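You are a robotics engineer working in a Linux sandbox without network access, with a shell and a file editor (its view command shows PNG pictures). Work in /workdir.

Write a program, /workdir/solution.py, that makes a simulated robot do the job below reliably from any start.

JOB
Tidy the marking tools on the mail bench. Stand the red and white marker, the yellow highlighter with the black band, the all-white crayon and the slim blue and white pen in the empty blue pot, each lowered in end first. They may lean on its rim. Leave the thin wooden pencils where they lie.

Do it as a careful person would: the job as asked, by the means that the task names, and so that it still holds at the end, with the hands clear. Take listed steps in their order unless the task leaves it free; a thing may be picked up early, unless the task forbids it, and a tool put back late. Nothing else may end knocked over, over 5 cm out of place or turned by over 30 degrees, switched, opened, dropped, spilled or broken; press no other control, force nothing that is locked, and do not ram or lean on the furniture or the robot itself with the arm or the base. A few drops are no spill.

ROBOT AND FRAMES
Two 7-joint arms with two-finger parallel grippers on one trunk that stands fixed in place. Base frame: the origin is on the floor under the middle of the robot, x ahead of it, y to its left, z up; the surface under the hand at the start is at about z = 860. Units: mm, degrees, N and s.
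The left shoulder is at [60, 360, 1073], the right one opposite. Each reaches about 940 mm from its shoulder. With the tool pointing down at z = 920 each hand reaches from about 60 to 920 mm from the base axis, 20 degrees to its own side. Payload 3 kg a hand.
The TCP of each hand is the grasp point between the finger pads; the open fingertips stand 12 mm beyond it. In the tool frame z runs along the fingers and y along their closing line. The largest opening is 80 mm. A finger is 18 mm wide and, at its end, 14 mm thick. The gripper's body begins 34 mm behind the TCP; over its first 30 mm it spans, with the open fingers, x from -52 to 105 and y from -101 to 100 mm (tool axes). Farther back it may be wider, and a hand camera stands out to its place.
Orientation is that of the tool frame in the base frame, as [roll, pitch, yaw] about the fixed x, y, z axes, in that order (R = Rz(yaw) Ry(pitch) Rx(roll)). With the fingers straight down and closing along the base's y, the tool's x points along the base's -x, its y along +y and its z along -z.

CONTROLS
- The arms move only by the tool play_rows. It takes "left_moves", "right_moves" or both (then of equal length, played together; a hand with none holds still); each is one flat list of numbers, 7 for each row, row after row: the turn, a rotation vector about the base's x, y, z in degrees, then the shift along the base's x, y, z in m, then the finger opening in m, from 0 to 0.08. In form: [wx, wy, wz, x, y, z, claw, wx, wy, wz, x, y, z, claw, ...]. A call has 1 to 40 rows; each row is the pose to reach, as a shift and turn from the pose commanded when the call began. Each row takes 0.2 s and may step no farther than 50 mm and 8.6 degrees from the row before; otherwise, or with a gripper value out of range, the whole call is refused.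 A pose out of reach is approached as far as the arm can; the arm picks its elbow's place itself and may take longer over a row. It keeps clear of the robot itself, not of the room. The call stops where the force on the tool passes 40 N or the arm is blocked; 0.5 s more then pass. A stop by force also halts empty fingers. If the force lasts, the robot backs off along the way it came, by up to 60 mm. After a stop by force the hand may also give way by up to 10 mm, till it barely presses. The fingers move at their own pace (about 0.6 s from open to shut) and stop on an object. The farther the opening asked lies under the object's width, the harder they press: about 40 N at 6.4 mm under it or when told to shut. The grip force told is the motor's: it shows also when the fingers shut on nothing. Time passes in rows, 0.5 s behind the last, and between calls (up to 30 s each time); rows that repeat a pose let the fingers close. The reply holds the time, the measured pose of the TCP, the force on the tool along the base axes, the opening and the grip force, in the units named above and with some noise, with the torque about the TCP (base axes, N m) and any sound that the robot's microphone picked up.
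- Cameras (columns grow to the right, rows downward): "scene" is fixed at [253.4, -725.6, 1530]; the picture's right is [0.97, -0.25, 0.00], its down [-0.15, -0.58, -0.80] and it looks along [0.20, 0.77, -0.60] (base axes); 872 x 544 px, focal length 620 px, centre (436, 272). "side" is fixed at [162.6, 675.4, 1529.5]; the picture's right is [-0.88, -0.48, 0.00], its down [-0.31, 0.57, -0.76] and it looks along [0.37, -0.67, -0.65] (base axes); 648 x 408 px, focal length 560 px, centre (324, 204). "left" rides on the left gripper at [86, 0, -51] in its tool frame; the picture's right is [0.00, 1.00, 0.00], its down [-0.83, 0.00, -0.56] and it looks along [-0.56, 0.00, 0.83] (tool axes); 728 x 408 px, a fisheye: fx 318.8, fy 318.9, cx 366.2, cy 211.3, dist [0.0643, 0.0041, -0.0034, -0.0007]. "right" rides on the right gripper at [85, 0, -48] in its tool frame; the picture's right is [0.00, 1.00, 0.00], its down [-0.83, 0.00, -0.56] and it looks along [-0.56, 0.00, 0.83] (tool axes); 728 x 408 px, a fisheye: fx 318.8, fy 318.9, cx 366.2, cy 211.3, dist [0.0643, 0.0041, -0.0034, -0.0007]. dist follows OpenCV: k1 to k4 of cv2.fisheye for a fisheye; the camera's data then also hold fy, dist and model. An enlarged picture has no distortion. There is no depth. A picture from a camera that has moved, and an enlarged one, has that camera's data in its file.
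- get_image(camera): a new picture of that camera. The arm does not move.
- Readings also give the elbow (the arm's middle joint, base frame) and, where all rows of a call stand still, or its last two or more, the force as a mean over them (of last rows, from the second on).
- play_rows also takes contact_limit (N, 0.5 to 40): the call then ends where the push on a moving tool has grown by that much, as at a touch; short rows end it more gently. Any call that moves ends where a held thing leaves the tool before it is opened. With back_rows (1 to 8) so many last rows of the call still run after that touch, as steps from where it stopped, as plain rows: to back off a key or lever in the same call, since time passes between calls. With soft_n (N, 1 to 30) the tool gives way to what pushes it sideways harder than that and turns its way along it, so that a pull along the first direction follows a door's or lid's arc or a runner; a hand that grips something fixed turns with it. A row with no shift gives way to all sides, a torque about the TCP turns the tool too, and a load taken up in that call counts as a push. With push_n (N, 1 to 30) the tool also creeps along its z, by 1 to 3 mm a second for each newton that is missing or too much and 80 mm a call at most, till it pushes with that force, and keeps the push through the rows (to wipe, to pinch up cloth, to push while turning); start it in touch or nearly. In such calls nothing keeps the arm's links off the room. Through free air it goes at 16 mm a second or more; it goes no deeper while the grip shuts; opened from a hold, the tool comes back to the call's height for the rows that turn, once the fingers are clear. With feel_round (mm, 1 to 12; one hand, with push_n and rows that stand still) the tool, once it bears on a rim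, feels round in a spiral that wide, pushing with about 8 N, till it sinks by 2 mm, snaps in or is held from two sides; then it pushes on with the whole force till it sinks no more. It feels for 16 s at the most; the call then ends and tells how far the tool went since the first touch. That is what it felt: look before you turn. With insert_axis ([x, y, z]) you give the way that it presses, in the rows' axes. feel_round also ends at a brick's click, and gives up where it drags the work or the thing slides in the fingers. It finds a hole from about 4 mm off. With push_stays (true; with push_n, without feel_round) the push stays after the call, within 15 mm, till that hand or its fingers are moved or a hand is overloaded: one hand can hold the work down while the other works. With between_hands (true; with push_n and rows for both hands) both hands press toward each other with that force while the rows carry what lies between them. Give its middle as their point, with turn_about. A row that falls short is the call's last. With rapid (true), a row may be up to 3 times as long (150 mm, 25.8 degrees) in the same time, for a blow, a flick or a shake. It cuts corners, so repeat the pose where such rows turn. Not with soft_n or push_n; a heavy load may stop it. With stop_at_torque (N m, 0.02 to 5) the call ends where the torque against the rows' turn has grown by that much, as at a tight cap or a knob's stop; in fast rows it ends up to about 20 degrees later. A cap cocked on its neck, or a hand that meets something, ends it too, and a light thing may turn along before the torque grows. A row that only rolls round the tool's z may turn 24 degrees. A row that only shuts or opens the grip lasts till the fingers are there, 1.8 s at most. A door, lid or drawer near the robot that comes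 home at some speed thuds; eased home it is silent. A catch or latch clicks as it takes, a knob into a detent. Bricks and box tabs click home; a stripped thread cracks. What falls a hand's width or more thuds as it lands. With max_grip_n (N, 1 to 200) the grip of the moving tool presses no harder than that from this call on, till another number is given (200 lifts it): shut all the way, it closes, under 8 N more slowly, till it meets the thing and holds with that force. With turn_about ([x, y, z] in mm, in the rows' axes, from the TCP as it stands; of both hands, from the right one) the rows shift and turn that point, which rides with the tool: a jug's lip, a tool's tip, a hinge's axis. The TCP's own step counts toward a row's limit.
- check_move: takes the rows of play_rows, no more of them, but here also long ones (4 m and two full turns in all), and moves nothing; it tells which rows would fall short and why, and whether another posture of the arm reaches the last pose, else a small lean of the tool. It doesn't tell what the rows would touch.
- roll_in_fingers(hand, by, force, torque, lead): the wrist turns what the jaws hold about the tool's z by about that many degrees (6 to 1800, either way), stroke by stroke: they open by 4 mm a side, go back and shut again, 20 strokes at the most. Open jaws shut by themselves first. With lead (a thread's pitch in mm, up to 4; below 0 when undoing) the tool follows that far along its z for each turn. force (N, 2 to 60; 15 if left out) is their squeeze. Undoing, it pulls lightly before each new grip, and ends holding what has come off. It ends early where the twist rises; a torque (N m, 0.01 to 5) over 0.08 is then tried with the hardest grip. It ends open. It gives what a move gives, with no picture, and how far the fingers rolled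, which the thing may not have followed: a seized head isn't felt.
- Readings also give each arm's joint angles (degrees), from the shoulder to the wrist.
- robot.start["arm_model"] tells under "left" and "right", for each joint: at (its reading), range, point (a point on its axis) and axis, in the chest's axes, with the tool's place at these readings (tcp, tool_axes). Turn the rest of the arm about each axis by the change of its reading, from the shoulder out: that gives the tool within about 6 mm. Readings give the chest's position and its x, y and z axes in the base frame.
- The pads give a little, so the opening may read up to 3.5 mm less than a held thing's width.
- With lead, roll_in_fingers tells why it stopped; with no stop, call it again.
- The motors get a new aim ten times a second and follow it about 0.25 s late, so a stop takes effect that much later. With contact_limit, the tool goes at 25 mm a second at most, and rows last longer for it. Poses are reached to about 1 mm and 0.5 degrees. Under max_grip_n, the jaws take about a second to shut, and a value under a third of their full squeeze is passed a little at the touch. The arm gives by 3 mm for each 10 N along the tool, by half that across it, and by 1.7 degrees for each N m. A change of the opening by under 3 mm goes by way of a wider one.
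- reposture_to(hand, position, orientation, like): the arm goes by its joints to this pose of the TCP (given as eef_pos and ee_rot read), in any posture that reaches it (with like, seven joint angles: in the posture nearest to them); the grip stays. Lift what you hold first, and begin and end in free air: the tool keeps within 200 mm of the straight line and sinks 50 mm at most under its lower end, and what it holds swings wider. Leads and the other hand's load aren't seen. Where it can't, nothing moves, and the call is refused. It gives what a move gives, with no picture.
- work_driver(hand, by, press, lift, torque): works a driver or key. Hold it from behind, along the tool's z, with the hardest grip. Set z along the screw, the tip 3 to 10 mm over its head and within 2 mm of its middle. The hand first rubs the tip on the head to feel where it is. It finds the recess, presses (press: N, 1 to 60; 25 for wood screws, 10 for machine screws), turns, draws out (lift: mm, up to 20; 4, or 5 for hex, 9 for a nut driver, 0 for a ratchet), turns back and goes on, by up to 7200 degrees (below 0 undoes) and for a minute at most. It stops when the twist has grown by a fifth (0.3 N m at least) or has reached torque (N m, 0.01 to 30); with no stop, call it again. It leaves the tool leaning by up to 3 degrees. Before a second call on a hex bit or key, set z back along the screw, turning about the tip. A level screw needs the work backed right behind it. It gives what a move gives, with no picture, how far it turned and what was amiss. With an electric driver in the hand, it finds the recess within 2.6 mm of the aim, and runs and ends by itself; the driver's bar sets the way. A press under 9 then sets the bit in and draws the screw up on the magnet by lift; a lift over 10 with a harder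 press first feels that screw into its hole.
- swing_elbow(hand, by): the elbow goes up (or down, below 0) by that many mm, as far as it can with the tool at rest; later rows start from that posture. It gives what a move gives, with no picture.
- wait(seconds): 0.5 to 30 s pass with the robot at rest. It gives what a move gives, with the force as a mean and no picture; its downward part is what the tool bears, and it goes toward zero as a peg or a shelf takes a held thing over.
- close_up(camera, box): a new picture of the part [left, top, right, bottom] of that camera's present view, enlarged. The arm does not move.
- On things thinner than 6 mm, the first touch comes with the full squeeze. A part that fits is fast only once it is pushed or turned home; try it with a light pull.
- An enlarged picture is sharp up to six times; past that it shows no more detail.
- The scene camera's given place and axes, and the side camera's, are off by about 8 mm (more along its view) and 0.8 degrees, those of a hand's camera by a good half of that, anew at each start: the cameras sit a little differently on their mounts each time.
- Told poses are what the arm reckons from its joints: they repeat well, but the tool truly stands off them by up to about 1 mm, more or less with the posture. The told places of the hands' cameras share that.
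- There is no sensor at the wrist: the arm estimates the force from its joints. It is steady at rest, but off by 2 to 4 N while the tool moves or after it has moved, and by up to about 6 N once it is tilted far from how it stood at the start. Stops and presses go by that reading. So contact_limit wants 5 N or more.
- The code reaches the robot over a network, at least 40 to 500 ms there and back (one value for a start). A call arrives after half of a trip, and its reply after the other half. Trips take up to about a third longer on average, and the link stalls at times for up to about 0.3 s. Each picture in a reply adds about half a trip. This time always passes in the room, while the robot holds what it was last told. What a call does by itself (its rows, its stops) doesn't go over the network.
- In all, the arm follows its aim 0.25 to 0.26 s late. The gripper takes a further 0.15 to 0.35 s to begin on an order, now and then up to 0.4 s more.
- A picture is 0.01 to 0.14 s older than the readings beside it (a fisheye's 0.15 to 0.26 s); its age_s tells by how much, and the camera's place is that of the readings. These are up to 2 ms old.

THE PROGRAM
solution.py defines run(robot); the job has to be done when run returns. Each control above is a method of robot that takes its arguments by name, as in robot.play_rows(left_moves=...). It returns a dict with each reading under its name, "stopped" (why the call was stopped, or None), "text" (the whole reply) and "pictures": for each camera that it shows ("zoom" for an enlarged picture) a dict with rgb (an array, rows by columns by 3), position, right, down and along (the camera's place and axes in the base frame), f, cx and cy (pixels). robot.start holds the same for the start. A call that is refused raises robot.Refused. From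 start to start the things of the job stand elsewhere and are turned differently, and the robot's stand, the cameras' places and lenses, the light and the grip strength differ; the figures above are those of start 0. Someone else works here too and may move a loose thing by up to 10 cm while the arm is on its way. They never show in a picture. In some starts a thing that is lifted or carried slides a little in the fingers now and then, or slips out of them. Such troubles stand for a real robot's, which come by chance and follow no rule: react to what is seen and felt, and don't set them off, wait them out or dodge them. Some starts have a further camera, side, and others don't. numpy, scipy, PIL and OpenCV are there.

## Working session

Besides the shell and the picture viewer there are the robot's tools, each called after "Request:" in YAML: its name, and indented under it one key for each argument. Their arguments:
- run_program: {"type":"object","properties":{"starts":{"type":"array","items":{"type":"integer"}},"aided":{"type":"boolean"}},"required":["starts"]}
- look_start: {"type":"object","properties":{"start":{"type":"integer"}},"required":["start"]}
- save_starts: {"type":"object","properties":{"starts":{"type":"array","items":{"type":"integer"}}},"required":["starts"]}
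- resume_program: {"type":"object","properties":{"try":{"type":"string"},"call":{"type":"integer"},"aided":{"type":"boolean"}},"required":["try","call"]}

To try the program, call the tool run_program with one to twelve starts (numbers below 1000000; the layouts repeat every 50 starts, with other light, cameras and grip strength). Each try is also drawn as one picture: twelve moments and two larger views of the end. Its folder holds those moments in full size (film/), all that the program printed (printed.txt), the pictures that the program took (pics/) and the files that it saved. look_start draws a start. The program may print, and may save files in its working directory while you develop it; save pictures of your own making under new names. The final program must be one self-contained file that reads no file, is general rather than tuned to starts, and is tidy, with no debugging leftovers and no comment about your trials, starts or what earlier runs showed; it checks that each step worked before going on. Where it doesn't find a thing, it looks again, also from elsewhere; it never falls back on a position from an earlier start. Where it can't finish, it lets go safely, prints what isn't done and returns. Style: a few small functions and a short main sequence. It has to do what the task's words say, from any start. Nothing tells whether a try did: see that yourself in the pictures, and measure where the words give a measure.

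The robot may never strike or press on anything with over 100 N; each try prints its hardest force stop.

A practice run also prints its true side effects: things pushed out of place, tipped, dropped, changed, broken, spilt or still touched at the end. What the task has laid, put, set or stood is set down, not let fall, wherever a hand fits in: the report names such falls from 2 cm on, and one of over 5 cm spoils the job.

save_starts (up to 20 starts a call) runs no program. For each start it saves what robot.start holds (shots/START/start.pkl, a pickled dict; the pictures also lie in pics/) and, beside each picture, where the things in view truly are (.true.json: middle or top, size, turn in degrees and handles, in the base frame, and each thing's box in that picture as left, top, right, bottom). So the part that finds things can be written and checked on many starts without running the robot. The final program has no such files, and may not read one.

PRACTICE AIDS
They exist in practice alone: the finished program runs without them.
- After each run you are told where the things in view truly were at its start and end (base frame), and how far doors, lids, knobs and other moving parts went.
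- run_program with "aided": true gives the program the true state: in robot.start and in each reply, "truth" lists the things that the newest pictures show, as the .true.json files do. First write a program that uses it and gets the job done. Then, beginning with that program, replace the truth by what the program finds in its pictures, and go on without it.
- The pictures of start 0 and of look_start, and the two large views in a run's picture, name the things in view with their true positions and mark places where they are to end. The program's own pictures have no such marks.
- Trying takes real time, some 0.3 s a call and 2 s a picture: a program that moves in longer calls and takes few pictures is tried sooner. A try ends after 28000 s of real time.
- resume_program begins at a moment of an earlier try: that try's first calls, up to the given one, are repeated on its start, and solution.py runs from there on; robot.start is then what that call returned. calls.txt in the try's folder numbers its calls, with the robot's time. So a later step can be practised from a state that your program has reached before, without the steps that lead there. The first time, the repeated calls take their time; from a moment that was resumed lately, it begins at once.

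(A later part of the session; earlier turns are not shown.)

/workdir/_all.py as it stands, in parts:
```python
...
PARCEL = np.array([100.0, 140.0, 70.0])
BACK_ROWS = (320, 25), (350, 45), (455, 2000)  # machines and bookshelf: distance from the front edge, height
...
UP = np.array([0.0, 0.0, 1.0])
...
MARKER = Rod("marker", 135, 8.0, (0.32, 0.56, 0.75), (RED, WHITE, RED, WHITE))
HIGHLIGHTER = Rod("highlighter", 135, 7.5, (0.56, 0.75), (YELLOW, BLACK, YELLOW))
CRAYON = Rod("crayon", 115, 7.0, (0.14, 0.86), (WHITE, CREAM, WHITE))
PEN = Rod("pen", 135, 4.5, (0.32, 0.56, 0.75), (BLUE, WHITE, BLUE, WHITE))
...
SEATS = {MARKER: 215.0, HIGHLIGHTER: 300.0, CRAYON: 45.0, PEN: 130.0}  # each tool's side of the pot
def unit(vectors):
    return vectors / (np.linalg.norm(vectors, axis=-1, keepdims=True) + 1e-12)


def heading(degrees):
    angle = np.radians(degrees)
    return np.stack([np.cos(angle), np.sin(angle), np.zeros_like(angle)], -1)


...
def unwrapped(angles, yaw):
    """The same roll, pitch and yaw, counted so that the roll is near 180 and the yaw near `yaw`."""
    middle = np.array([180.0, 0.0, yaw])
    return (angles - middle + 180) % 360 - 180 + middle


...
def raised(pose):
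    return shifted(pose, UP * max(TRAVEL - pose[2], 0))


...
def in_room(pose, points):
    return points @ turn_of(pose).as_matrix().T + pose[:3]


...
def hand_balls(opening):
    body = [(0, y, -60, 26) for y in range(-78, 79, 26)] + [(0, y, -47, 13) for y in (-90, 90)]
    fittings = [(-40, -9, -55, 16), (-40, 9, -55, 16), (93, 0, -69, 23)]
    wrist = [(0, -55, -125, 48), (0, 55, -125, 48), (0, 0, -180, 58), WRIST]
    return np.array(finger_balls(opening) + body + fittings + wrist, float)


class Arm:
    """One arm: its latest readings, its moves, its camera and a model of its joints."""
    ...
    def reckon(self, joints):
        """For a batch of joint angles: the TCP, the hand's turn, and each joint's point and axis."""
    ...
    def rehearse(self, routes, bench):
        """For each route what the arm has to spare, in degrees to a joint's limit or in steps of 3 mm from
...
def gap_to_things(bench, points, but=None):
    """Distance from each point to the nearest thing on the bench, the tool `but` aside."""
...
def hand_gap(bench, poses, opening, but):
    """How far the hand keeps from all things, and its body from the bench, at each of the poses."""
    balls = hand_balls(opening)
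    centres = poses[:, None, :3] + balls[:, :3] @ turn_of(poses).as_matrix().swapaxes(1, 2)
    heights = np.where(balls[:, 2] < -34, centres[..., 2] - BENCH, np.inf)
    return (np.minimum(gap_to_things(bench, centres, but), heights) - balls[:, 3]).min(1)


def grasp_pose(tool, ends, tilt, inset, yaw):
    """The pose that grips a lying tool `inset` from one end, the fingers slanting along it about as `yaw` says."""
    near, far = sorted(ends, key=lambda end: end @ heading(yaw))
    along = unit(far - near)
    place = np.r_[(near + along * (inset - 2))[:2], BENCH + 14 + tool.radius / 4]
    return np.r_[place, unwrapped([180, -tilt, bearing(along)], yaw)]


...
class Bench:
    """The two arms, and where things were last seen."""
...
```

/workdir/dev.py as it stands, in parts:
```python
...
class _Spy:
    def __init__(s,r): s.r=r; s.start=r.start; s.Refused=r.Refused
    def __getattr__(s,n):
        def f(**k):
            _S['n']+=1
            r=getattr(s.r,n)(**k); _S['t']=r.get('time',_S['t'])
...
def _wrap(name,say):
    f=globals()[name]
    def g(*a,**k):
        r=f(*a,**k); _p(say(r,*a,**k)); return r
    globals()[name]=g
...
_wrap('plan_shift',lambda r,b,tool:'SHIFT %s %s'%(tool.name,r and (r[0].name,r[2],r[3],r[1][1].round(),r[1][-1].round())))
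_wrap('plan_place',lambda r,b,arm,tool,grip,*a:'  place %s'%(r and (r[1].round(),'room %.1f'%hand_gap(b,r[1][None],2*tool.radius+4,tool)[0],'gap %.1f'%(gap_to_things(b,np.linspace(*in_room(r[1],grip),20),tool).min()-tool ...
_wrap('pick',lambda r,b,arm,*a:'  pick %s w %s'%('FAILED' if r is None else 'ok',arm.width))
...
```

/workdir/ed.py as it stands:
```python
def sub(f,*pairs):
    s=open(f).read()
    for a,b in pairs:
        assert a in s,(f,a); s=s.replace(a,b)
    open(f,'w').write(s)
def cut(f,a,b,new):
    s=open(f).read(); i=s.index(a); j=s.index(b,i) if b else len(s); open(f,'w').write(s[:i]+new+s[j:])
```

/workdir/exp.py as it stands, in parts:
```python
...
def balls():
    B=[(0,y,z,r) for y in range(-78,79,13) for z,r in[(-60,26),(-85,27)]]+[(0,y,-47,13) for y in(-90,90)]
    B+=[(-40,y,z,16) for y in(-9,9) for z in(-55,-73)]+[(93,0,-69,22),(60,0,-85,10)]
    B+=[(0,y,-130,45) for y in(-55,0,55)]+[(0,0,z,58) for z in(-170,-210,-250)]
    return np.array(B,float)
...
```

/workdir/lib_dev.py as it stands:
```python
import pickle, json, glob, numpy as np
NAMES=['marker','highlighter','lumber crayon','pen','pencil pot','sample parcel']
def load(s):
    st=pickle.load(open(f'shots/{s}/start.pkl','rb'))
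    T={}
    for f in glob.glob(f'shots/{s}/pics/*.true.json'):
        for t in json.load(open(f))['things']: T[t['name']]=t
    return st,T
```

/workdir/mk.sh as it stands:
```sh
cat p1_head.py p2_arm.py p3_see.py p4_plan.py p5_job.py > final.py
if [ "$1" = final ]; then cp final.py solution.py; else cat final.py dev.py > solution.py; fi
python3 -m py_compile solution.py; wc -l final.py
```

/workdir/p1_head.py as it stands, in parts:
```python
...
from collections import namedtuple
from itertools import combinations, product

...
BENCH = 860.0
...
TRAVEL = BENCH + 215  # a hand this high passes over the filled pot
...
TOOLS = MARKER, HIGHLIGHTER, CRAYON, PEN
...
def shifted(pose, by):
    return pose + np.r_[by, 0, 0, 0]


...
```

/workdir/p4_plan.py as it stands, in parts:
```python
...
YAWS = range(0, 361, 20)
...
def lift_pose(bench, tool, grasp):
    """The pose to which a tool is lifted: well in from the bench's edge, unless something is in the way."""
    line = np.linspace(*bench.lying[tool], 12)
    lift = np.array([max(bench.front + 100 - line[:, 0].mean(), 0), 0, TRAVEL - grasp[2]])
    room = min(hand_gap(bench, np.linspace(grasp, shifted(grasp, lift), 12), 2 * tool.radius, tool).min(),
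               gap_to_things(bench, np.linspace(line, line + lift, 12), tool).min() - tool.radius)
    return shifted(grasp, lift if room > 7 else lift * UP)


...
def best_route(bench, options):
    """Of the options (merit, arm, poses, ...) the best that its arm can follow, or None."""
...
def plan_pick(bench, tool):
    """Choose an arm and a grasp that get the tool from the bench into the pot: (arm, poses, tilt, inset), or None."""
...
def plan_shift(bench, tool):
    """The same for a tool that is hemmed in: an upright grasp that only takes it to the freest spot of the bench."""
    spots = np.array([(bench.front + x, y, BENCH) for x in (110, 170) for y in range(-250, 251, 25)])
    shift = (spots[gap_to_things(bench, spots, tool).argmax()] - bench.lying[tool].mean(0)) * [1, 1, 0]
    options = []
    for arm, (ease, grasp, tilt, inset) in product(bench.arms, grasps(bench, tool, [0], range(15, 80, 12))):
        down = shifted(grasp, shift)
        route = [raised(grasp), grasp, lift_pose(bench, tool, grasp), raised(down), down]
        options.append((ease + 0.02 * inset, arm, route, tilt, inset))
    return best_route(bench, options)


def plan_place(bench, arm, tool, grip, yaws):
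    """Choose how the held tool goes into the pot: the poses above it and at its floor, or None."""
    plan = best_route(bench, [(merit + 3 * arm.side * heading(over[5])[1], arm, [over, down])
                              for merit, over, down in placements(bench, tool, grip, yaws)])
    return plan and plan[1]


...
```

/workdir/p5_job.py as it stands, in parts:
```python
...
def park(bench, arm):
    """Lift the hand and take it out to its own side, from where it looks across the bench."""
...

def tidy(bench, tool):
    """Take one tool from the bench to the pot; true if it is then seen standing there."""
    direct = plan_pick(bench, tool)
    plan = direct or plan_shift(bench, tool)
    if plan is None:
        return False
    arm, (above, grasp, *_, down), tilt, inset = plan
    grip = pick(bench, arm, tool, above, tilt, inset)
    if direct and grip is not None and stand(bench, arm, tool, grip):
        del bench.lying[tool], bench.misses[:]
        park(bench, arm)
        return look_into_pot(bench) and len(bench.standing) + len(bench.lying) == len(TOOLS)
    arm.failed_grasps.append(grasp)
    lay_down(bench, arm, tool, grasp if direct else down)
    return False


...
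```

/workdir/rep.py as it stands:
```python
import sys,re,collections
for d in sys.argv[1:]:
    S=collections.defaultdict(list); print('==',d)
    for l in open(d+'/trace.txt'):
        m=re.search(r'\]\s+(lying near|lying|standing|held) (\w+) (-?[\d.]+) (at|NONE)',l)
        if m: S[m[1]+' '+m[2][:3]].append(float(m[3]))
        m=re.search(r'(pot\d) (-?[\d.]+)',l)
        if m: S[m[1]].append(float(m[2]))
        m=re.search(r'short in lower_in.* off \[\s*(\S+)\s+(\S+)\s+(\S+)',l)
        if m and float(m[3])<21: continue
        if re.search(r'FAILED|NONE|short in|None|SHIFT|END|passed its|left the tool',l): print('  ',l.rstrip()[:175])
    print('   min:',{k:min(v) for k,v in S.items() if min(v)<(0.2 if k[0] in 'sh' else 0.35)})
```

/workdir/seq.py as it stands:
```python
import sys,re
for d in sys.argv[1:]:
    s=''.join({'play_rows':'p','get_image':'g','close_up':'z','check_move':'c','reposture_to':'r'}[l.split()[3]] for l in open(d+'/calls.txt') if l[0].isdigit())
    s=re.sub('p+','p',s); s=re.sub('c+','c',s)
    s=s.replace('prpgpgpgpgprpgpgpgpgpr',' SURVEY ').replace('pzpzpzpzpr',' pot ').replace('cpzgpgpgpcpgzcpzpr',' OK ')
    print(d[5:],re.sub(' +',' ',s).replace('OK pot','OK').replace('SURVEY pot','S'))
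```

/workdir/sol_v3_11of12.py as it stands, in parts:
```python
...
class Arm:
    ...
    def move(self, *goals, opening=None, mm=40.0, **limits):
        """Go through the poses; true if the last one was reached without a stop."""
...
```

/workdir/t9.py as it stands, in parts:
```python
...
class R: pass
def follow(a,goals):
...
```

```bash
cd /workdir && cat > t31.py <<'E'
from t9 import *
import _all
Arm.can_follow=lambda s,g:True
st,T=load(1); r=R(); r.start=st
def make(e,py,pot,n):
    b=Bench(r); mid=np.array([e+294,py,860.]); half=PARCEL*[.5,.5,1]+5
    b.front=e; b.obstacles=np.array([(mid-half,mid+half),*[([e+d,-2000,0],[2000,2000,860+h]) for d,h in BACK_ROWS]]); b.pot=np.array([*pot,860.])
    for a in b.arms:
        a.joints=np.array([-10,-30,-10,125,0,85,-100.]); tcp,turn,*_=a.reckon(a.joints[None]); a.pose=np.r_[tcp[0],unwrapped(turn.as_euler('xyz',degrees=True)[0],180-90*a.side)]
        follow(a,[[400,a.side*max(480,a.side*b.pot[1]+340),1240,180,25,180-90*a.side]])
    for t in n:
        h=heading(SEATS[t]); foot=b.pot+5*UP+8*h; top=foot+t.length*unit(b.pot+90*UP+h*(31.5-t.radius)-foot); b.standing[t]=np.array([top,foot])
    return b
def lay(b,t,c,yaw): b.lying={t:np.array([*c,860+t.radius])+np.outer([1,-1],heading(float(yaw)))*t.length/2}
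if __name__=='__main__':
    b=make(256,-280,(433,-13),[MARKER,CRAYON,PEN]); t=HIGHLIGHTER; lay(b,t,(471,-259),-91)
    for yaw in 90,270:
      for tilt in 55,45,37,29:
        for inset in 8,12:
            g=grasp_pose(t,b.lying[t],tilt,inset,yaw); balls=hand_balls(33); gp=gap_to_things(b,in_room(g,balls[:,:3]),t)-balls[:,3]
            print(yaw,tilt,inset,'%.1f'%hand_gap(b,np.linspace(g,raised(g),8),33,t).min(),balls[gp.argmin()],[a.rehearse(np.array([[raised(g),g]]),b)[0].round() for a in b.arms])
E
OMP_NUM_THREADS=1 python3 t31.py
```

```text
90 55 8 -10.9 [  0.  26. -60.  26.] [np.float64(-90.0), np.float64(28.0)]
90 55 12 -14.9 [  0.  26. -60.  26.] [np.float64(-90.0), np.float64(28.0)]
90 45 8 -17.6 [  0.  26. -60.  26.] [np.float64(-90.0), np.float64(26.0)]
90 45 12 -21.6 [  0.  26. -60.  26.] [np.float64(-90.0), np.float64(26.0)]
90 37 8 -24.0 [  0.  26. -60.  26.] [np.float64(-90.0), np.float64(25.0)]
90 37 12 -26.0 [  0.  26. -60.  26.] [np.float64(-90.0), np.float64(25.0)]
90 29 8 -26.0 [  0.  26. -60.  26.] [np.float64(-90.0), np.float64(23.0)]
90 29 12 -26.0 [  0.  26. -60.  26.] [np.float64(-90.0), np.float64(23.0)]
270 55 8 -23.7 [   0.    0. -180.   58.] [np.float64(-12.0), np.float64(-6.0)]
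270 55 12 -22.1 [   0.    0. -180.   58.] [np.float64(-12.0), np.float64(-5.0)]
270 45 8 -7.0 [  4.  -23.5   7.    7. ] [np.float64(-15.0), np.float64(6.0)]
270 45 12 -7.0 [  4.  -23.5   7.    7. ] [np.float64(-15.0), np.float64(7.0)]
270 37 8 -7.0 [  4.  -23.5   7.    7. ] [np.float64(-90.0), np.float64(13.0)]
270 37 12 -7.0 [  4.  -23.5   7.    7. ] [np.float64(-90.0), np.float64(13.0)]
270 29 8 -6.8 [  4.  -23.5   7.    7. ] [np.float64(-90.0), np.float64(20.0)]
270 29 12 -7.0 [  4.  -23.5   7.    7. ] [np.float64(-90.0), np.float64(21.0)]
```

```bash
cd /workdir && python3 - <<'E'
from ed import *
sub('p1_head.py',('from itertools import combinations, product','from itertools import combinations, permutations, product'))
sub('p4_plan.py',
('''    """The pose to which a tool is lifted: well in from the bench's edge, unless something is in the way."""
    line = np.linspace(*bench.lying[tool], 12)
    lift = np.array([max(bench.front + 100 - line[:, 0].mean(), 0), 0, TRAVEL - grasp[2]])
''','''    """The pose to which a tool is lifted: over the middle of the bench's clear part, unless something is in the way."""
    line = np.linspace(*bench.lying[tool], 12)
    depth = line[:, 0].mean() - bench.front
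    lift = np.array([np.clip(depth, 100, 140) - depth, 0, TRAVEL - grasp[2]])
'''),
('''def plan_place(''','''def plan_push(bench, tool):
    """Choose how shut fingers slide a tool lengthwise to where it has more room: (arm, poses), or None."""
    options = []
    for (near, far), tilt, aside, yaw in product(permutations(bench.lying[tool]), (30, 45), (0, 6, 12), YAWS):
        along = unit(far - near)
        start = np.r_[(near - 25 * along - aside * heading(yaw))[:2], BENCH + 17, 180, -tilt, yaw]
        stop, ahead = shifted(start, 70 * along), far + np.outer([30, 50, 70], along)
        route = [raised(start), start, stop, raised(stop)]
        room = hand_gap(bench, np.concatenate(np.linspace(route[:-1], route[1:], 8)), 0, tool).min()
        if room > 0 and ahead[:, 0].min() > bench.front:
            merit = min(room, 5) - 0.5 * aside + 0.3 * min(gap_to_things(bench, ahead, tool).min(), 60)
            options += [(merit, arm, route) for arm in bench.arms]
    return best_route(bench, options)


def plan_place('''))
sub('p5_job.py',
('''def tidy(bench, tool):''','''def push_free(bench, tool):
    """Slide a tool for which no grasp has room out into the open."""
    plan = plan_push(bench, tool)
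    if plan is not None:
        arm, (above, start, stop, _) = plan
        if arm.move(above, opening=0):
            arm.move(start, stop, contact_limit=8)
        arm.failed_grasps.append(start)
        park(bench, arm)


def tidy(bench, tool):'''),
('''    if plan is None:
        return False
    arm, (above, grasp''','''    if plan is None:
        push_free(bench, tool)
        return False
    arm, (above, grasp'''))
sub('dev.py',("_wrap('plan_place'","_wrap('plan_push',lambda r,b,tool:'PUSH %s %s'%(tool.name,r and (r[0].name,r[1][1].round(),r[1][2].round())))\n_wrap('plan_place'"))
sub('rep.py',('SHIFT|','SHIFT|PUSH|'))
E
cat > t32.py <<'E'
from t31 import *
rng=np.random.default_rng(int(sys.argv[1])); t0=time.time()
while time.time()-t0<500:
    e=256+rng.choice([0,0,50,50,100,150,200,300]); dy=rng.choice([-50,0,50,100,150]); k=rng.integers(4); t=TOOLS[k]
    b=make(e,-330+dy,(e+rng.uniform(27,235),dy+rng.uniform(-170,170)),TOOLS[:k])
    mode=rng.choice(['parcel','parcel','pot'])
    while 1:
        if mode=='parcel': c=(e+244-rng.uniform(0,70),-330+dy+rng.uniform(-110,110)); yaw=90+rng.normal()*25
        else: c=b.pot[:2]+rng.uniform(-80,80,2); yaw=rng.uniform(0,180)
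        lay(b,t,c,yaw); line=np.linspace(*b.lying[t],25)
        g=gap_to_things(b,line,t).min()-t.radius+5*(mode=='parcel')
        if 0.6<g<40 and c[0]>e+10: break
    out=[]
    for n in range(4):
        if plan_pick(b,t): out.append('pick'); break
        if plan_shift(b,t): out.append('shift'); break
        p=plan_push(b,t)
        if not p: out.append('STUCK'); break
        al=unit((p[1][2]-p[1][1])[:3]); out.append('push(%+d tilt %d yaw %d aside %d)'%(np.sign(al[1]),-p[1][1][4],p[1][1][5],abs(np.cross(al,p[1][1][:3]-b.lying[t][0])[2]))); b.lying[t]=b.lying[t]+58*al
    print(mode,t.name,e,'gap %.0f'%g,'rel',(np.array(c)-([e+244,-330+dy] if mode=='parcel' else b.pot[:2])).round(),'yaw %.0f'%yaw,'pot',(b.pot[:2]-[e+244,-330+dy]).round(),*out,flush=True)
E
nproc; sh mk.sh; (OMP_NUM_THREADS=1 timeout 570 python3 t32.py 1 > o0.txt 2>&1 &  sleep 3; OMP_NUM_THREADS=1 timeout 570 python3 t32.py 2 > o1.txt 2>&1; wait); cat o0.txt o1.txt | awk '{print $1, $NF}' | sort | uniq -c; grep -h "push\|STUCK" o0.txt o1.txt
```

```text
2
876 final.py
      1 parcel 11)
      4 parcel STUCK
    178 parcel pick
      2 parcel shift
      5 pot STUCK
    109 pot pick
parcel pen 356 gap 35 rel [-59.  23.] yaw 71 pot [-173.  468.] push(-1 tilt 30 yaw 0 aside 0) pick
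parcel highlighter 406 gap 13 rel [-27.  64.] yaw 63 pot [-59. 169.] push(+1 tilt 45 yaw 20 aside 0) STUCK
parcel pen 256 gap 21 rel [-20. -89.] yaw 135 pot [-163.  250.] push(+1 tilt 30 yaw 40 aside 0) pick
parcel highlighter 356 gap 21 rel [-45.  19.] yaw 74 pot [-134.  482.] push(-1 tilt 30 yaw 0 aside 0) pick
parcel highlighter 256 gap 10 rel [-25.  12.] yaw 83 pot [-60. 266.] push(+1 tilt 30 yaw 0 aside 0) pick
pot marker 456 gap 5 rel [62. 37.] yaw 73 pot [-35. 206.] STUCK
parcel highlighter 256 gap 1 rel [-30.   8.] yaw 109 pot [-36. 207.] push(-1 tilt 30 yaw 20 aside 0) push(-1 tilt 30 yaw 0 aside 5) pick
parcel crayon 456 gap 12 rel [-33. -45.] yaw 114 pot [-114.  193.] push(-1 tilt 45 yaw 20 aside 0) pick
parcel crayon 256 gap 28 rel [-38.  23.] yaw 93 pot [-157.  405.] push(+1 tilt 30 yaw 0 aside 0) pick
pot crayon 556 gap 8 rel [ 58. -11.] yaw 49 pot [-37. 210.] STUCK
parcel crayon 356 gap 6 rel [-19. -68.] yaw 122 pot [-175.  380.] push(+1 tilt 45 yaw 40 aside 11) pick
parcel crayon 556 gap 8 rel [-15. -38.] yaw 90 pot [-207.  243.] push(-1 tilt 45 yaw 340 aside 11) pick
parcel highlighter 306 gap 15 rel [-23.  24.] yaw 90 pot [-37. 263.] push(+1 tilt 45 yaw 20 aside 5) pick
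parcel marker 306 gap 20 rel [-45.  18.] yaw 75 pot [-72. 441.] push(-1 tilt 30 yaw 320 aside 0) pick
parcel marker 256 gap 13 rel [-38. -18.] yaw 106 pot [-33. 386.] push(+1 tilt 30 yaw 40 aside 5) pick
parcel highlighter 356 gap 16 rel [-26.  -4.] yaw 92 pot [-22. 230.] push(+1 tilt 45 yaw 20 aside 0) pick
parcel crayon 556 gap 19 rel [-36.  27.] yaw 80 pot [-65. 180.] push(+1 tilt 30 yaw 340 aside 0) STUCK
parcel crayon 556 gap 27 rel [-39.  64.] yaw 74 pot [-10. 247.] push(-1 tilt 45 yaw 20 aside 4) push(-1 tilt 30 yaw 340 aside 0) pick
parcel pen 456 gap 18 rel [-29.  -5.] yaw 95 pot [-195.  489.] push(+1 tilt 30 yaw 360 aside 0) pick
parcel marker 356 gap 28 rel [-47. -12.] yaw 100 pot [-189.  413.] push(+1 tilt 30 yaw 0 aside 0) pick
parcel marker 256 gap 24 rel [-44.  18.] yaw 79 pot [-111.  269.] push(-1 tilt 30 yaw 320 aside 0) pick
parcel marker 456 gap 30 rel [-42.  50.] yaw 82 pot [-48. 191.] push(+1 tilt 30 yaw 340 aside 0) push(+1 tilt 45 yaw 20 aside 0) STUCK
pot pen 556 gap 13 rel [62. 29.] yaw 153 pot [-119.  396.] STUCK
pot marker 356 gap 27 rel [ 52. -62.] yaw 10 pot [-102.  174.] push(+1 tilt 30 yaw 120 aside 0) STUCK
parcel pen 406 gap 11 rel [-21.  25.] yaw 83 pot [-173.  310.] push(+1 tilt 45 yaw 20 aside 0) pick
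pot pen 256 gap 5 rel [-55.   3.] yaw 122 pot [-63. 491.] push(-1 tilt 45 yaw 280 aside 0) pick
pot crayon 406 gap 6 rel [ 34. -42.] yaw 14 pot [-28. 252.] STUCK
parcel crayon 256 gap 29 rel [-34.  86.] yaw 62 pot [-71. 256.] push(+1 tilt 30 yaw 20 aside 0) shift
parcel pen 406 gap 20 rel [-26.  26.] yaw 89 pot [-187.  263.] push(+1 tilt 45 yaw 20 aside 0) pick
parcel crayon 306 gap 3 rel [-30.  46.] yaw 58 pot [-132.  201.] push(+1 tilt 45 yaw 20 aside 0) pick
parcel highlighter 406 gap 4 rel [-17.  19.] yaw 85 pot [-40. 396.] push(+1 tilt 30 yaw 360 aside 5) pick
parcel pen 556 gap 2 rel [-7. 97.] yaw 90 pot [-187.  396.] push(-1 tilt 30 yaw 320 aside 0) push(+1 tilt 30 yaw 360 aside 11) push(-1 tilt 30 yaw 320 aside 0) push(+1 tilt 30 yaw 360 aside 11)
parcel crayon 406 gap 4 rel [-25. -10.] yaw 76 pot [-155.  205.] push(+1 tilt 45 yaw 20 aside 0) push(+1 tilt 30 yaw 340 aside 11) pick
parcel pen 306 gap 33 rel [-44.  13.] yaw 84 pot [-121.  307.] push(-1 tilt 45 yaw 20 aside 0) pick
parcel marker 256 gap 9 rel [-30. -33.] yaw 107 pot [-101.  366.] push(-1 tilt 30 yaw 0 aside 0) pick
parcel crayon 556 gap 28 rel [-35.  83.] yaw 67 pot [-143.  227.] push(+1 tilt 30 yaw 320 aside 0) push(+1 tilt 45 yaw 20 aside 8) STUCK
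parcel crayon 356 gap 20 rel [-43.  61.] yaw 54 pot [-100.  455.] push(-1 tilt 30 yaw 280 aside 0) pick
parcel highlighter 306 gap 30 rel [-42. -14.] yaw 94 pot [-81. 491.] push(-1 tilt 30 yaw 0 aside 0) pick
parcel crayon 356 gap 14 rel [-50. -15.] yaw 120 pot [-170.  166.] push(+1 tilt 45 yaw 40 aside 11) pick
parcel crayon 556 gap 36 rel [-47. -14.] yaw 95 pot [-172.  373.] push(+1 tilt 30 yaw 340 aside 0) pick
pot marker 406 gap 9 rel [-0. 56.] yaw 160 pot [-130.  478.] push(-1 tilt 30 yaw 240 aside 0) pick
parcel crayon 256 gap 4 rel [-16. -34.] yaw 97 pot [-22. 211.] push(-1 tilt 45 yaw 20 aside 11) pick
parcel pen 406 gap 32 rel [-43.   9.] yaw 95 pot [-61. 174.] push(-1 tilt 45 yaw 20 aside 5) pick
parcel crayon 256 gap 40 rel [-58.  -5.] yaw 101 pot [-127.  478.] push(+1 tilt 30 yaw 0 aside 0) pick
parcel crayon 306 gap 36 rel [-46.  19.] yaw 93 pot [-87. 227.] push(+1 tilt 45 yaw 20 aside 0) pick
```

```bash
cd /workdir && awk '$2>262 && $2<312' runs/019_start47/calls.txt
```

```text
104 262.5 s get_image
105 263.6 s check_move
106 265.1 s play_rows
107 272.7 s play_rows
108 272.9 s close_up
109 274.8 s play_rows
110 277.2 s play_rows
111 279.2 s play_rows
112 280.6 s play_rows
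113 284.1 s play_rows
114 285.1 s reposture_to
115 289.8 s play_rows
116 290.0 s close_up
117 293.6 s play_rows
118 293.8 s close_up
119 297.4 s play_rows
120 297.6 s close_up
121 301.2 s play_rows
122 301.4 s close_up
123 303.1 s play_rows
124 307.5 s play_rows
125 309.6 s reposture_to
```

```bash
cd /workdir && awk '$2>309 && $2<375' runs/019_start47/calls.txt
```

```text
125 309.6 s reposture_to
126 316.6 s check_move
127 321.7 s play_rows
128 324.2 s play_rows
129 324.4 s close_up
130 324.9 s get_image
131 331.7 s play_rows
132 331.9 s get_image
133 336.2 s play_rows
134 336.4 s get_image
135 338.4 s play_rows
136 340.8 s play_rows
137 341.2 s check_move
138 341.4 s check_move
139 345.5 s play_rows
140 347.0 s play_rows
141 351.3 s play_rows
142 352.3 s reposture_to
143 354.0 s play_rows
144 355.5 s play_rows
145 357.0 s play_rows
146 357.9 s reposture_to
147 359.4 s play_rows
148 360.9 s play_rows
149 361.9 s reposture_to
150 366.0 s play_rows
151 366.2 s get_image
152 369.6 s play_rows
153 369.8 s get_image
```

Request:
resume_program:
  try: "019_start47"
  call: 149
  aided: true

```text
start 47: the program crashed; ended at 362 s after 0 calls; force stops 0; side effects: none; picture: runs/020_start47/film.png
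truly, at the start (base frame, mm): marker middle [371.0, -357.0, 868.0], turned 101.0 degrees; pencil pot middle [433.0, -13.0, 905.0], turned -36.0 degrees; highlighter middle [429.0, -400.0, 867.0], turned -104.0 degrees; lumber crayon middle [395.0, 244.0, 867.0], turned 0.0 degrees; pen middle [281.0, 240.0, 864.0], turned -60.0 degrees; sample parcel middle [550.0, -280.0, 895.0], turned -88.0 degrees; postage meter clear key middle [769.0, -437.0, 978.0], slid to -0.0 (shut 0.0, open 3.0); postal scale tare key middle [629.0, -335.0, 888.0], slid to -0.0 (shut 0.0, open 3.0); postage meter zero key middle [769.0, -464.0, 978.0], slid to -0.0 (shut 0.0, open 3.0); postage meter seven key middle [796.0, -437.0, 978.0], slid to -0.0 (shut 0.0, open 3.0); postage meter enter key middle [769.0, -491.0, 978.0], slid to -0.0 (shut 0.0, open 3.0); postage meter eight key middle [796.0, -464.0, 978.0], slid to -0.0 (shut 0.0, open 3.0); heavy stapler lever middle [808.0, 73.0, 1043.0], turned to -0.0 degrees (shut 0.0, open 24.0); postage meter nine key middle [796.0, -491.0, 978.0], slid to -0.0 (shut 0.0, open 3.0); postage meter four key middle [823.0, -437.0, 978.0], slid to -0.0 (shut 0.0, open 3.0); postage meter power switch middle [758.0, -555.0, 979.0], turned to 12.0 degrees (shut -12.0, open 12.0)
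truly, at the end (base frame, mm): marker middle [418.0, -25.0, 932.0], turned -78.0 degrees; pencil pot middle [433.0, -13.0, 905.0], turned -36.0 degrees; highlighter middle [471.0, -259.0, 866.0], turned -91.0 degrees; lumber crayon middle [395.0, 244.0, 867.0], turned 0.0 degrees; pen middle [281.0, 240.0, 864.0], turned -60.0 degrees; sealed letter middle [557.0, -573.0, 870.0], turned -88.0 degrees; sealed letter middle [557.0, -569.0, 866.0], turned -90.0 degrees; sealed letter middle [557.0, -565.0, 862.0], turned -92.0 degrees; sample parcel middle [550.0, -280.0, 895.0], turned -88.0 degrees; sign in a laminating pouch middle [570.0, 375.0, 861.0], turned -179.0 degrees; contract middle [375.0, -710.0, 862.0], turned 177.0 degrees; postal scale tare key middle [629.0, -335.0, 888.0], slid to -0.0 (shut 0.0, open 3.0); bid middle [375.0, 720.0, 862.0], turned -176.0 degrees; postage meter power switch middle [758.0, -555.0, 979.0], turned to 12.0 degrees (shut -12.0, open 12.0)
truly, parts that move: postage meter clear key slides from 0 (shut) to 3 (open) mm: -0 at the start, -0 to -0 on the way, -0 at the end; postal scale tare key slides from 0 (shut) to 3 (open) mm: -0 at the start, -0 to -0 on the way, -0 at the end; postage meter zero key slides from 0 (shut) to 3 (open) mm: -0 at the start, -0 to -0 on the way, -0 at the end; postage meter seven key slides from 0 (shut) to 3 (open) mm: -0 at the start, -0 to -0 on the way, -0 at the end; postage meter enter key slides from 0 (shut) to 3 (open) mm: -0 at the start, -0 to -0 on the way, -0 at the end; postage meter eight key slides from 0 (shut) to 3 (open) mm: -0 at the start, -0 to -0 on the way, -0 at the end; heavy stapler lever turns from 0 (shut) to 24 (open) degrees: -0 at the start, -0 to -0 on the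 way, -0 at the end; postage meter nine key slides from 0 (shut) to 3 (open) mm: -0 at the start, -0 to -0 on the way, -0 at the end
Traceback (most recent call last):
  File "solution.py", line 938, in run
    _run(_Spy(robot)); _p('END cpu %.0f'%_time.process_time())
    ~~~~^^^^^^^^^^^^^
  File "solution.py", line 865, in run
    bench, tries = Bench(robot), dict.fromkeys(TOOLS, 0)
                   ~~~~~^^^^^^^
  File "solution.py", line 692, in __init__
    self.arms = [Arm(robot, "left"), Arm(robot, "right")]
                 ~~~^^^^^^^^^^^^^^^
  File "solution.py", line 898, in _init2
    def _init2(self,*a): _init(self,*a); _ARMS.append(self)
                         ~~~~~^^^^^^^^^
  File "solution.py", line 115, in __init__
    self.first_pose, self.first_view = self.pose, View(self, robot.start["pictures"][name])
                                                             ~~~~~~~~~~~~~~~~~~~~~~~^^^^^^
KeyError: 'left'
```

```bash
cd /workdir && python3 - <<'E'
from ed import *
sub('dev.py',("    def __init__(s,r): s.r=r; s.start=r.start; s.Refused=r.Refused\n","""    def __init__(s,r):
        s.r=r; s.start=dict(r.start); s.Refused=r.Refused
        if 'left' not in s.start['pictures'] or 'right' not in s.start['pictures']: s.start['pictures']={n:r.get_image(camera=n)['pictures'][n] for n in ('left','right')}
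"""))
E
sh mk.sh
```

```text
876 final.py
```

Request:
resume_program:
  try: "019_start47"
  call: 149
  aided: true

```text
start 47: the program ran to its end; ended at 846 s after 201 calls; force stops 0; side effects: none; picture: runs/021_start47/film.png
truly, at the start (base frame, mm): marker middle [371.0, -357.0, 868.0], turned 101.0 degrees; pencil pot middle [433.0, -13.0, 905.0], turned -36.0 degrees; highlighter middle [429.0, -400.0, 867.0], turned -104.0 degrees; lumber crayon middle [395.0, 244.0, 867.0], turned 0.0 degrees; pen middle [281.0, 240.0, 864.0], turned -60.0 degrees; sample parcel middle [550.0, -280.0, 895.0], turned -88.0 degrees; postage meter clear key middle [769.0, -437.0, 978.0], slid to -0.0 (shut 0.0, open 3.0); postal scale tare key middle [629.0, -335.0, 888.0], slid to -0.0 (shut 0.0, open 3.0); postage meter zero key middle [769.0, -464.0, 978.0], slid to -0.0 (shut 0.0, open 3.0); postage meter seven key middle [796.0, -437.0, 978.0], slid to -0.0 (shut 0.0, open 3.0); postage meter enter key middle [769.0, -491.0, 978.0], slid to -0.0 (shut 0.0, open 3.0); postage meter eight key middle [796.0, -464.0, 978.0], slid to -0.0 (shut 0.0, open 3.0); heavy stapler lever middle [808.0, 73.0, 1043.0], turned to -0.0 degrees (shut 0.0, open 24.0); postage meter nine key middle [796.0, -491.0, 978.0], slid to -0.0 (shut 0.0, open 3.0); postage meter four key middle [823.0, -437.0, 978.0], slid to -0.0 (shut 0.0, open 3.0); postage meter power switch middle [758.0, -555.0, 979.0], turned to 12.0 degrees (shut -12.0, open 12.0)
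truly, at the end (base frame, mm): marker middle [417.0, -24.0, 932.0], turned -93.0 degrees; pencil pot middle [433.0, -13.0, 905.0], turned -36.0 degrees; highlighter middle [445.0, -27.0, 930.0], turned 119.0 degrees; lumber crayon middle [436.0, 11.0, 921.0], turned 62.0 degrees; pen middle [409.0, -11.0, 930.0], turned -131.0 degrees; sealed letter middle [557.0, -573.0, 870.0], turned -88.0 degrees; sealed letter middle [557.0, -569.0, 866.0], turned -90.0 degrees; sealed letter middle [557.0, -565.0, 862.0], turned -92.0 degrees; sample parcel middle [550.0, -280.0, 895.0], turned -88.0 degrees; sign in a laminating pouch middle [570.0, 375.0, 861.0], turned -179.0 degrees; contract middle [375.0, -710.0, 862.0], turned 177.0 degrees; postal scale tare key middle [629.0, -335.0, 888.0], slid to -0.0 (shut 0.0, open 3.0); bid middle [375.0, 720.0, 862.0], turned -176.0 degrees; postage meter power switch middle [758.0, -555.0, 979.0], turned to 12.0 degrees (shut -12.0, open 12.0)
truly, parts that move: postage meter clear key slides from 0 (shut) to 3 (open) mm: -0 at the start, -0 to -0 on the way, -0 at the end; postal scale tare key slides from 0 (shut) to 3 (open) mm: -0 at the start, -0 to -0 on the way, -0 at the end; postage meter zero key slides from 0 (shut) to 3 (open) mm: -0 at the start, -0 to -0 on the way, -0 at the end; postage meter seven key slides from 0 (shut) to 3 (open) mm: -0 at the start, -0 to -0 on the way, -0 at the end; postage meter enter key slides from 0 (shut) to 3 (open) mm: -0 at the start, -0 to -0 on the way, -0 at the end; postage meter eight key slides from 0 (shut) to 3 (open) mm: -0 at the start, -0 to -0 on the way, -0 at the end; heavy stapler lever turns from 0 (shut) to 24 (open) degrees: -0 at the start, -0 to -0 on the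 way, -0 at the end; postage meter nine key slides from 0 (shut) to 3 (open) mm: -0 at the start, -0 to -0 on the way, -0 at the end
```

```bash
cd /workdir; python3 rep.py runs/021_start47; grep "highlighter\|parcel" runs/021_start47/trace.txt | head -14 | cut -c1-190; ls runs/021_start47/film
```

```text
== runs/021_start47
   [27 413s]   lying marker -0.09 NONE [946.3 604.  210.2]
   [38 463s] PLAN highlighter None
   [38 463s] SHIFT highlighter None
   [39 463s] PUSH highlighter ('left', array([ 466., -352.,  877.,  180.,  -30.,    0.]), array([ 469., -282.,  877.,  180.,  -30.,    0.]))
   [46 493s] tidy highlighter FAILED
   [199 846s] END cpu 88
   min: {'lying mar': -0.09, 'standing mar': 0.19, 'pot1': 0.3, 'lying near cra': 0.22, 'held cra': 0.19, 'standing pen': 0.19}
[27 413s]   parcel at [ 548. -278.] err [-2.  2.] front err -2
[27 413s]   lying highlighter 0.49 at [ 470.2 -259.8  867.5] err [-0.8 -0.8  1.5]
[38 463s] PLAN highlighter None
[38 463s] SHIFT highlighter None
[39 463s] PUSH highlighter ('left', array([ 466., -352.,  877.,  180.,  -30.,    0.]), array([ 469., -282.,  877.,  180.,  -30.,    0.]))
[46 493s] tidy highlighter FAILED
[73 543s]   parcel at [ 548. -278.] err [-2.  2.] front err -2
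[73 543s]   lying highlighter 0.5 at [ 469.4 -200.7  867.5] err [-0.6 -1.7  1.5]
[85 584s] PLAN highlighter ('right', 20, 20, array([ 470., -151.,  876.,  180.,  -20.,  269.]), array([457., -26., 979., 154.,  73., 275.]))
[88 591s]   lying near highlighter 0.52 at [ 469.7 -199.9  867.5] err [-0.3 -0.9  1.5]
[90 598s]   lying near highlighter 0.48 at [ 469.5 -198.6  867.5] err [-0.5  0.4  1.5]
[92 603s]   lying near highlighter 0.37 at [ 469.3 -200.   867.5] err [-0.7 -1.   1.5]
[101 617s]   held highlighter 0.35 at [ 465.5  -12.8 1091.5] err [ 0.5 -0.8 -0.5] [ 2.  -0.2  5.8  3.5] yaws [214, 274, 274]
[122 666s]   standing highlighter 0.27 at [444.1 -26.1 930.3] err [-0.9  0.9  0.3] [  3.1   3.8  14.8 -18.5   1.7  -1. ]
00_361s.png
01_380s.png
02_443s.png
03_471s.png
04_496s.png
05_564s.png
06_598s.png
07_666s.png
08_702s.png
09_742s.png
10_826s.png
11_846s.png
```

View /workdir/runs/021_start47/film.png

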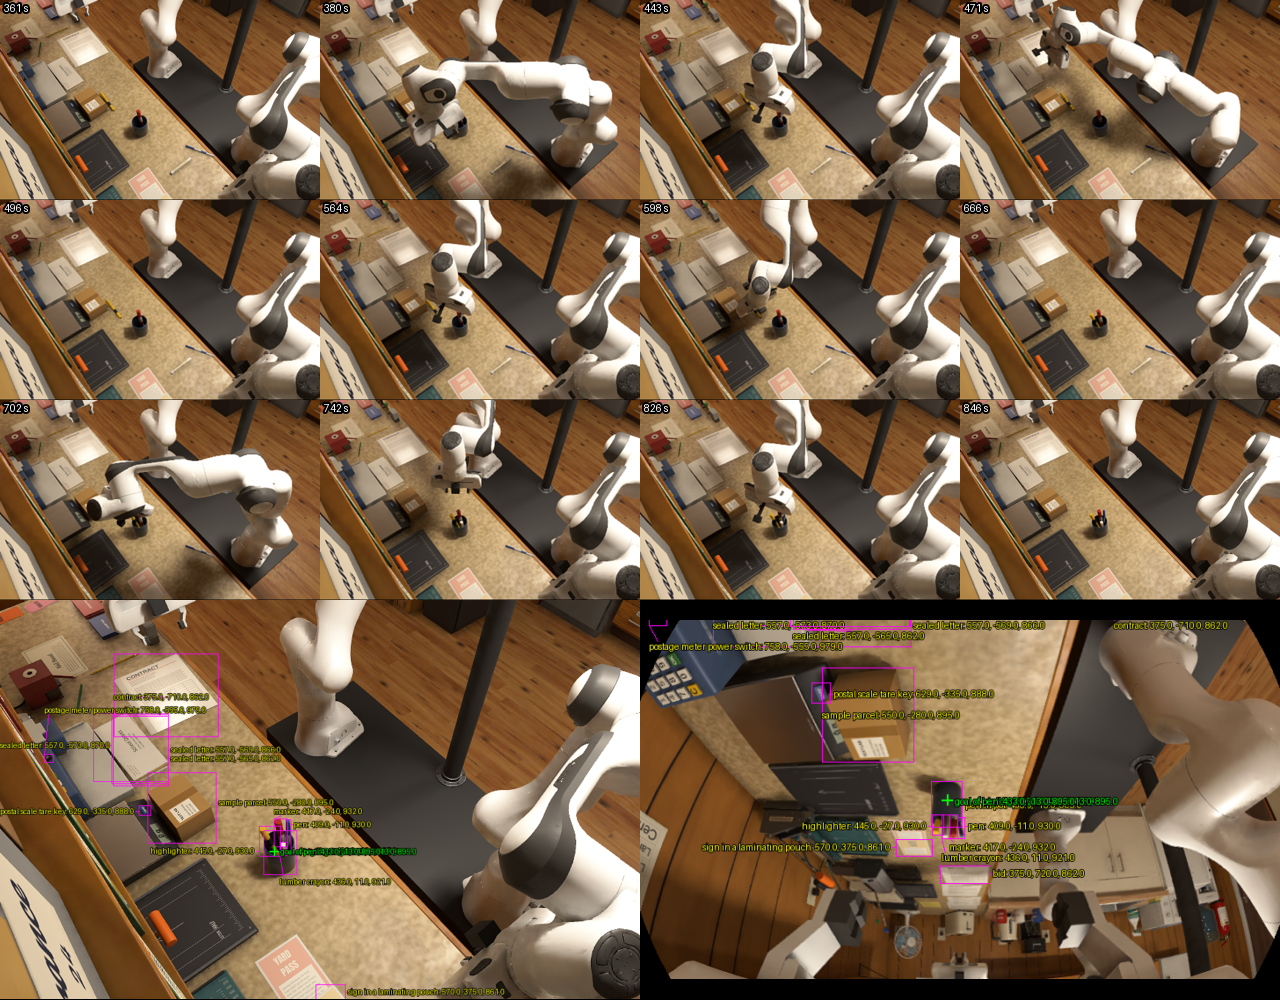

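```bash
cd /workdir && python3 - <<'E'
from ed import *
sub('p4_plan.py',('options += [(merit, arm, route) for arm in bench.arms]','options += [(merit + 0.02 * arm.side * start[1], arm, route) for arm in bench.arms]'),
('options.append((ease + 0.02 * inset, arm, route, tilt, inset))','options.append((ease + 0.02 * inset + 0.02 * arm.side * grasp[1], arm, route, tilt, inset))'))
sub('seq.py',("cpzgpgpgpcpgzcpzpr","cpzgpgpgpcpzpzgcpzpr"))
E
awk '$1>=113 && $1<=165' runs/019_start641/calls.txt | tr '\n' ';'; echo; ls runs/019_start641/pics/*.png | xargs -n1 basename | sed -n 36,62p | tr '\n' ' '; for s in 46 48 49 425; do OMP_NUM_THREADS=1 python3 replay.py runs/019_start$s 2>&1 | grep -v "^  File\|^    \|Trace\|Error" ; done
```

```text
113 255.2 s close_up;114 256.7 s play_rows;115 261.2 s play_rows;116 262.9 s reposture_to;117 268.7 s check_move;118 273.7 s play_rows;119 274.9 s play_rows;120 274.9 s close_up;121 275.2 s get_image;122 281.8 s play_rows;123 281.9 s get_image;124 286.1 s play_rows;125 286.1 s get_image;126 287.9 s play_rows;127 290.1 s play_rows;128 290.4 s check_move;129 290.5 s check_move;130 295.6 s play_rows;131 298.4 s play_rows;132 298.4 s close_up;133 301.5 s play_rows;134 301.5 s close_up;135 301.8 s get_image;136 302.6 s check_move;137 304.0 s play_rows;138 308.1 s play_rows;139 310.5 s play_rows;140 311.9 s play_rows;141 315.1 s play_rows;142 315.9 s reposture_to;143 320.7 s play_rows;144 320.9 s close_up;145 324.3 s play_rows;146 324.4 s close_up;147 327.8 s play_rows;148 327.9 s close_up;149 331.3 s play_rows;150 331.4 s close_up;151 332.8 s play_rows;152 337.0 s play_rows;153 339.2 s reposture_to;154 342.8 s check_move;155 342.9 s check_move;156 346.6 s play_rows;157 346.7 s close_up;158 349.7 s play_rows;159 349.8 s close_up;160 350.2 s get_image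;161 351.0 s check_move;162 352.5 s play_rows;163 359.9 s play_rows;164 360.0 s close_up;165 362.0 s play_rows;
121_zoom.png 130_zoom.png 132_zoom.png 134_zoom.png 137_zoom.png 145_zoom.png 146_left.png 148_left.png 151_left.png 158_zoom.png 161_zoom.png 162_left.png 172_zoom.png 174_zoom.png 176_zoom.png 178_zoom.png 186_zoom.png 188_zoom.png 189_left.png 194_zoom.png 202_zoom.png 205_zoom.png 207_zoom.png 209_zoom.png 217_zoom.png 218_left.png 220_left.png == runs/019_start46
 survey mar 0.57 [ 531. -178.] | hig 0.51 [561. -28.] | cra 0.47 [566.  83.] | pen 0.6 [559. 229.]
   FAIL marker ['055_right 0.5/1.2', '058_right 0.55/1.1', '060_right 0.52/0.5'] pp ccppz
   FAIL highlighter ['105_left 0.53/0.5', '107_left 0.51/1.1', '110_left 0.49/1.4'] pp ccpz
   FAIL crayon ['150_left 0.37/1.4', '152_left 0.34/2.7', '155_left 0.27/2.0'] pp ccppz
   FAIL pen ['195_left 0.58/1.5', '197_left 0.56/0.5'] pppp rppr
 survey mar -0.1 [ 775. -165.] | hig -0.02 [456. 666.] | cra 0.07 [763. 166.] | pen 0.57 [603. 152.]
   FAIL pen ['250_left 0.47/2.0', '252_left 0.46/1.6', '254_left 0.38/1.0'] pp ccpz
== runs/019_start48
 survey mar 0.49 [ 350. -162.] | hig 0.48 [ 348. -417.] | cra 0.4 [366. 197.] | pen 0.49 [351. 275.]
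   FAIL marker ['055_right 0.57/1.1', '058_right 0.51/2.0', '060_right 0.52/1.3'] ppppp rppr
 survey mar 0.53 [ 360. -164.] | hig 0.5 [ 348. -417.] | cra 0.4 [366. 197.] | pen 0.52 [351. 275.]
   FAIL marker ['119_left 0.58/2.2', '121_left 0.56/0.9', '124_left 0.55/0.6'] ppppppp rppr
 survey mar 0.49 [ 359. -163.] | hig 0.47 [ 349. -417.] | cra 0.4 [366. 198.] | pen 0.49 [352. 275.]
   FAIL marker ['181_left 0.55/2.0', '184_left 0.59/0.9', '186_left 0.54/0.7'] pp ccpz
   FAIL highlighter ['224_right 0.53/1.2', '226_right 0.51/1.1', '228_right 0.44/1.6'] pp ccpz
   FAIL crayon ['266_right 0.32/2.4', '268_right 0.13/2.7', '270_right 0.11/3.1'] pp ccppz
   FAIL pen ['311_right 0.51/1.0', '313_right 0.4/1.5', '315_right 0.35/1.2'] pp ccpz
== runs/019_start49
 survey mar 0.45 [806. -17.] | hig 0.56 [ 616. -347.] | cra 0.44 [749. 236.] | pen 0.58 [642. 171.]
   FAIL marker ['056_left 0.45/2.7', '059_left 0.43/0.8', '061_left 0.44/1.3'] pp ccppz
   FAIL highlighter ['103_right 0.55/0.6', '106_right 0.52/1.8', '108_right 0.5/1.4'] pp ccpz
   FAIL crayon ['147_left 0.35/2.2', '149_left 0.36/1.4', '152_left -0.09/106.0'] ppp rppr
 survey mar -0.06 [903. 721.] | hig -0.05 [ 397. -655.] | cra 0.45 [729. 306.] | pen 0.56 [642. 171.]
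   FAIL crayon ['203_left 0.27/1.1', '205_left 0.32/3.0', '208_left 0.31/0.5'] pp ccppz
   FAIL pen ['246_right 0.56/1.2', '248_right 0.54/0.9', '250_right 0.46/0.6'] pp ccppz
== runs/019_start425
 survey mar 0.55 [479. -88.] | hig 0.51 [ 392. -238.] | cra 0.33 [443. 298.] | pen 0.53 [305. 148.]
   FAIL marker ['054_right 0.51/0.7', '057_right 0.43/2.9', '059_right 0.41/1.4'] ppppp rppr
 survey mar 0.55 [475. -90.] | hig 0.52 [ 391. -238.] | cra 0.34 [443. 297.] | pen 0.55 [305. 147.]
   FAIL marker ['117_right 0.55/0.7', '119_right 0.41/1.6', '122_right 0.35/0.6'] pp ccpz
   FAIL highlighter ['161_left 0.58/0.7', '163_left 0.52/0.7', '166_left 0.39/1.2'] pp ccpz
   FAIL crayon ['203_left 0.37/1.1', '205_left 0.22/2.0', '207_left 0.03/0.6'] pp ccpz
   FAIL pen ['245_left 0.62/0.6', '247_left 0.59/1.0', '249_left 0.53/0.9'] pp ccpz
```

```bash
cd /workdir && python3 - <<'E'
import cv2,numpy as np
def f(n):
    im=cv2.imread(f'runs/019_start641/pics/{n}.png'); k=400/max(im.shape); im=cv2.resize(im,None,fx=k,fy=k,interpolation=cv2.INTER_AREA); o=np.zeros((400,400,3),np.uint8); o[:im.shape[0],:im.shape[1]]=im[:400,:400]; return o
cv2.imwrite('/tmp/m.png',np.vstack([np.hstack([f(n) for n in r]) for r in (('158_zoom','161_zoom','162_left','134_zoom'),('186_zoom','188_zoom','189_left','176_zoom'))]))
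E
```

```text
(no output)
```

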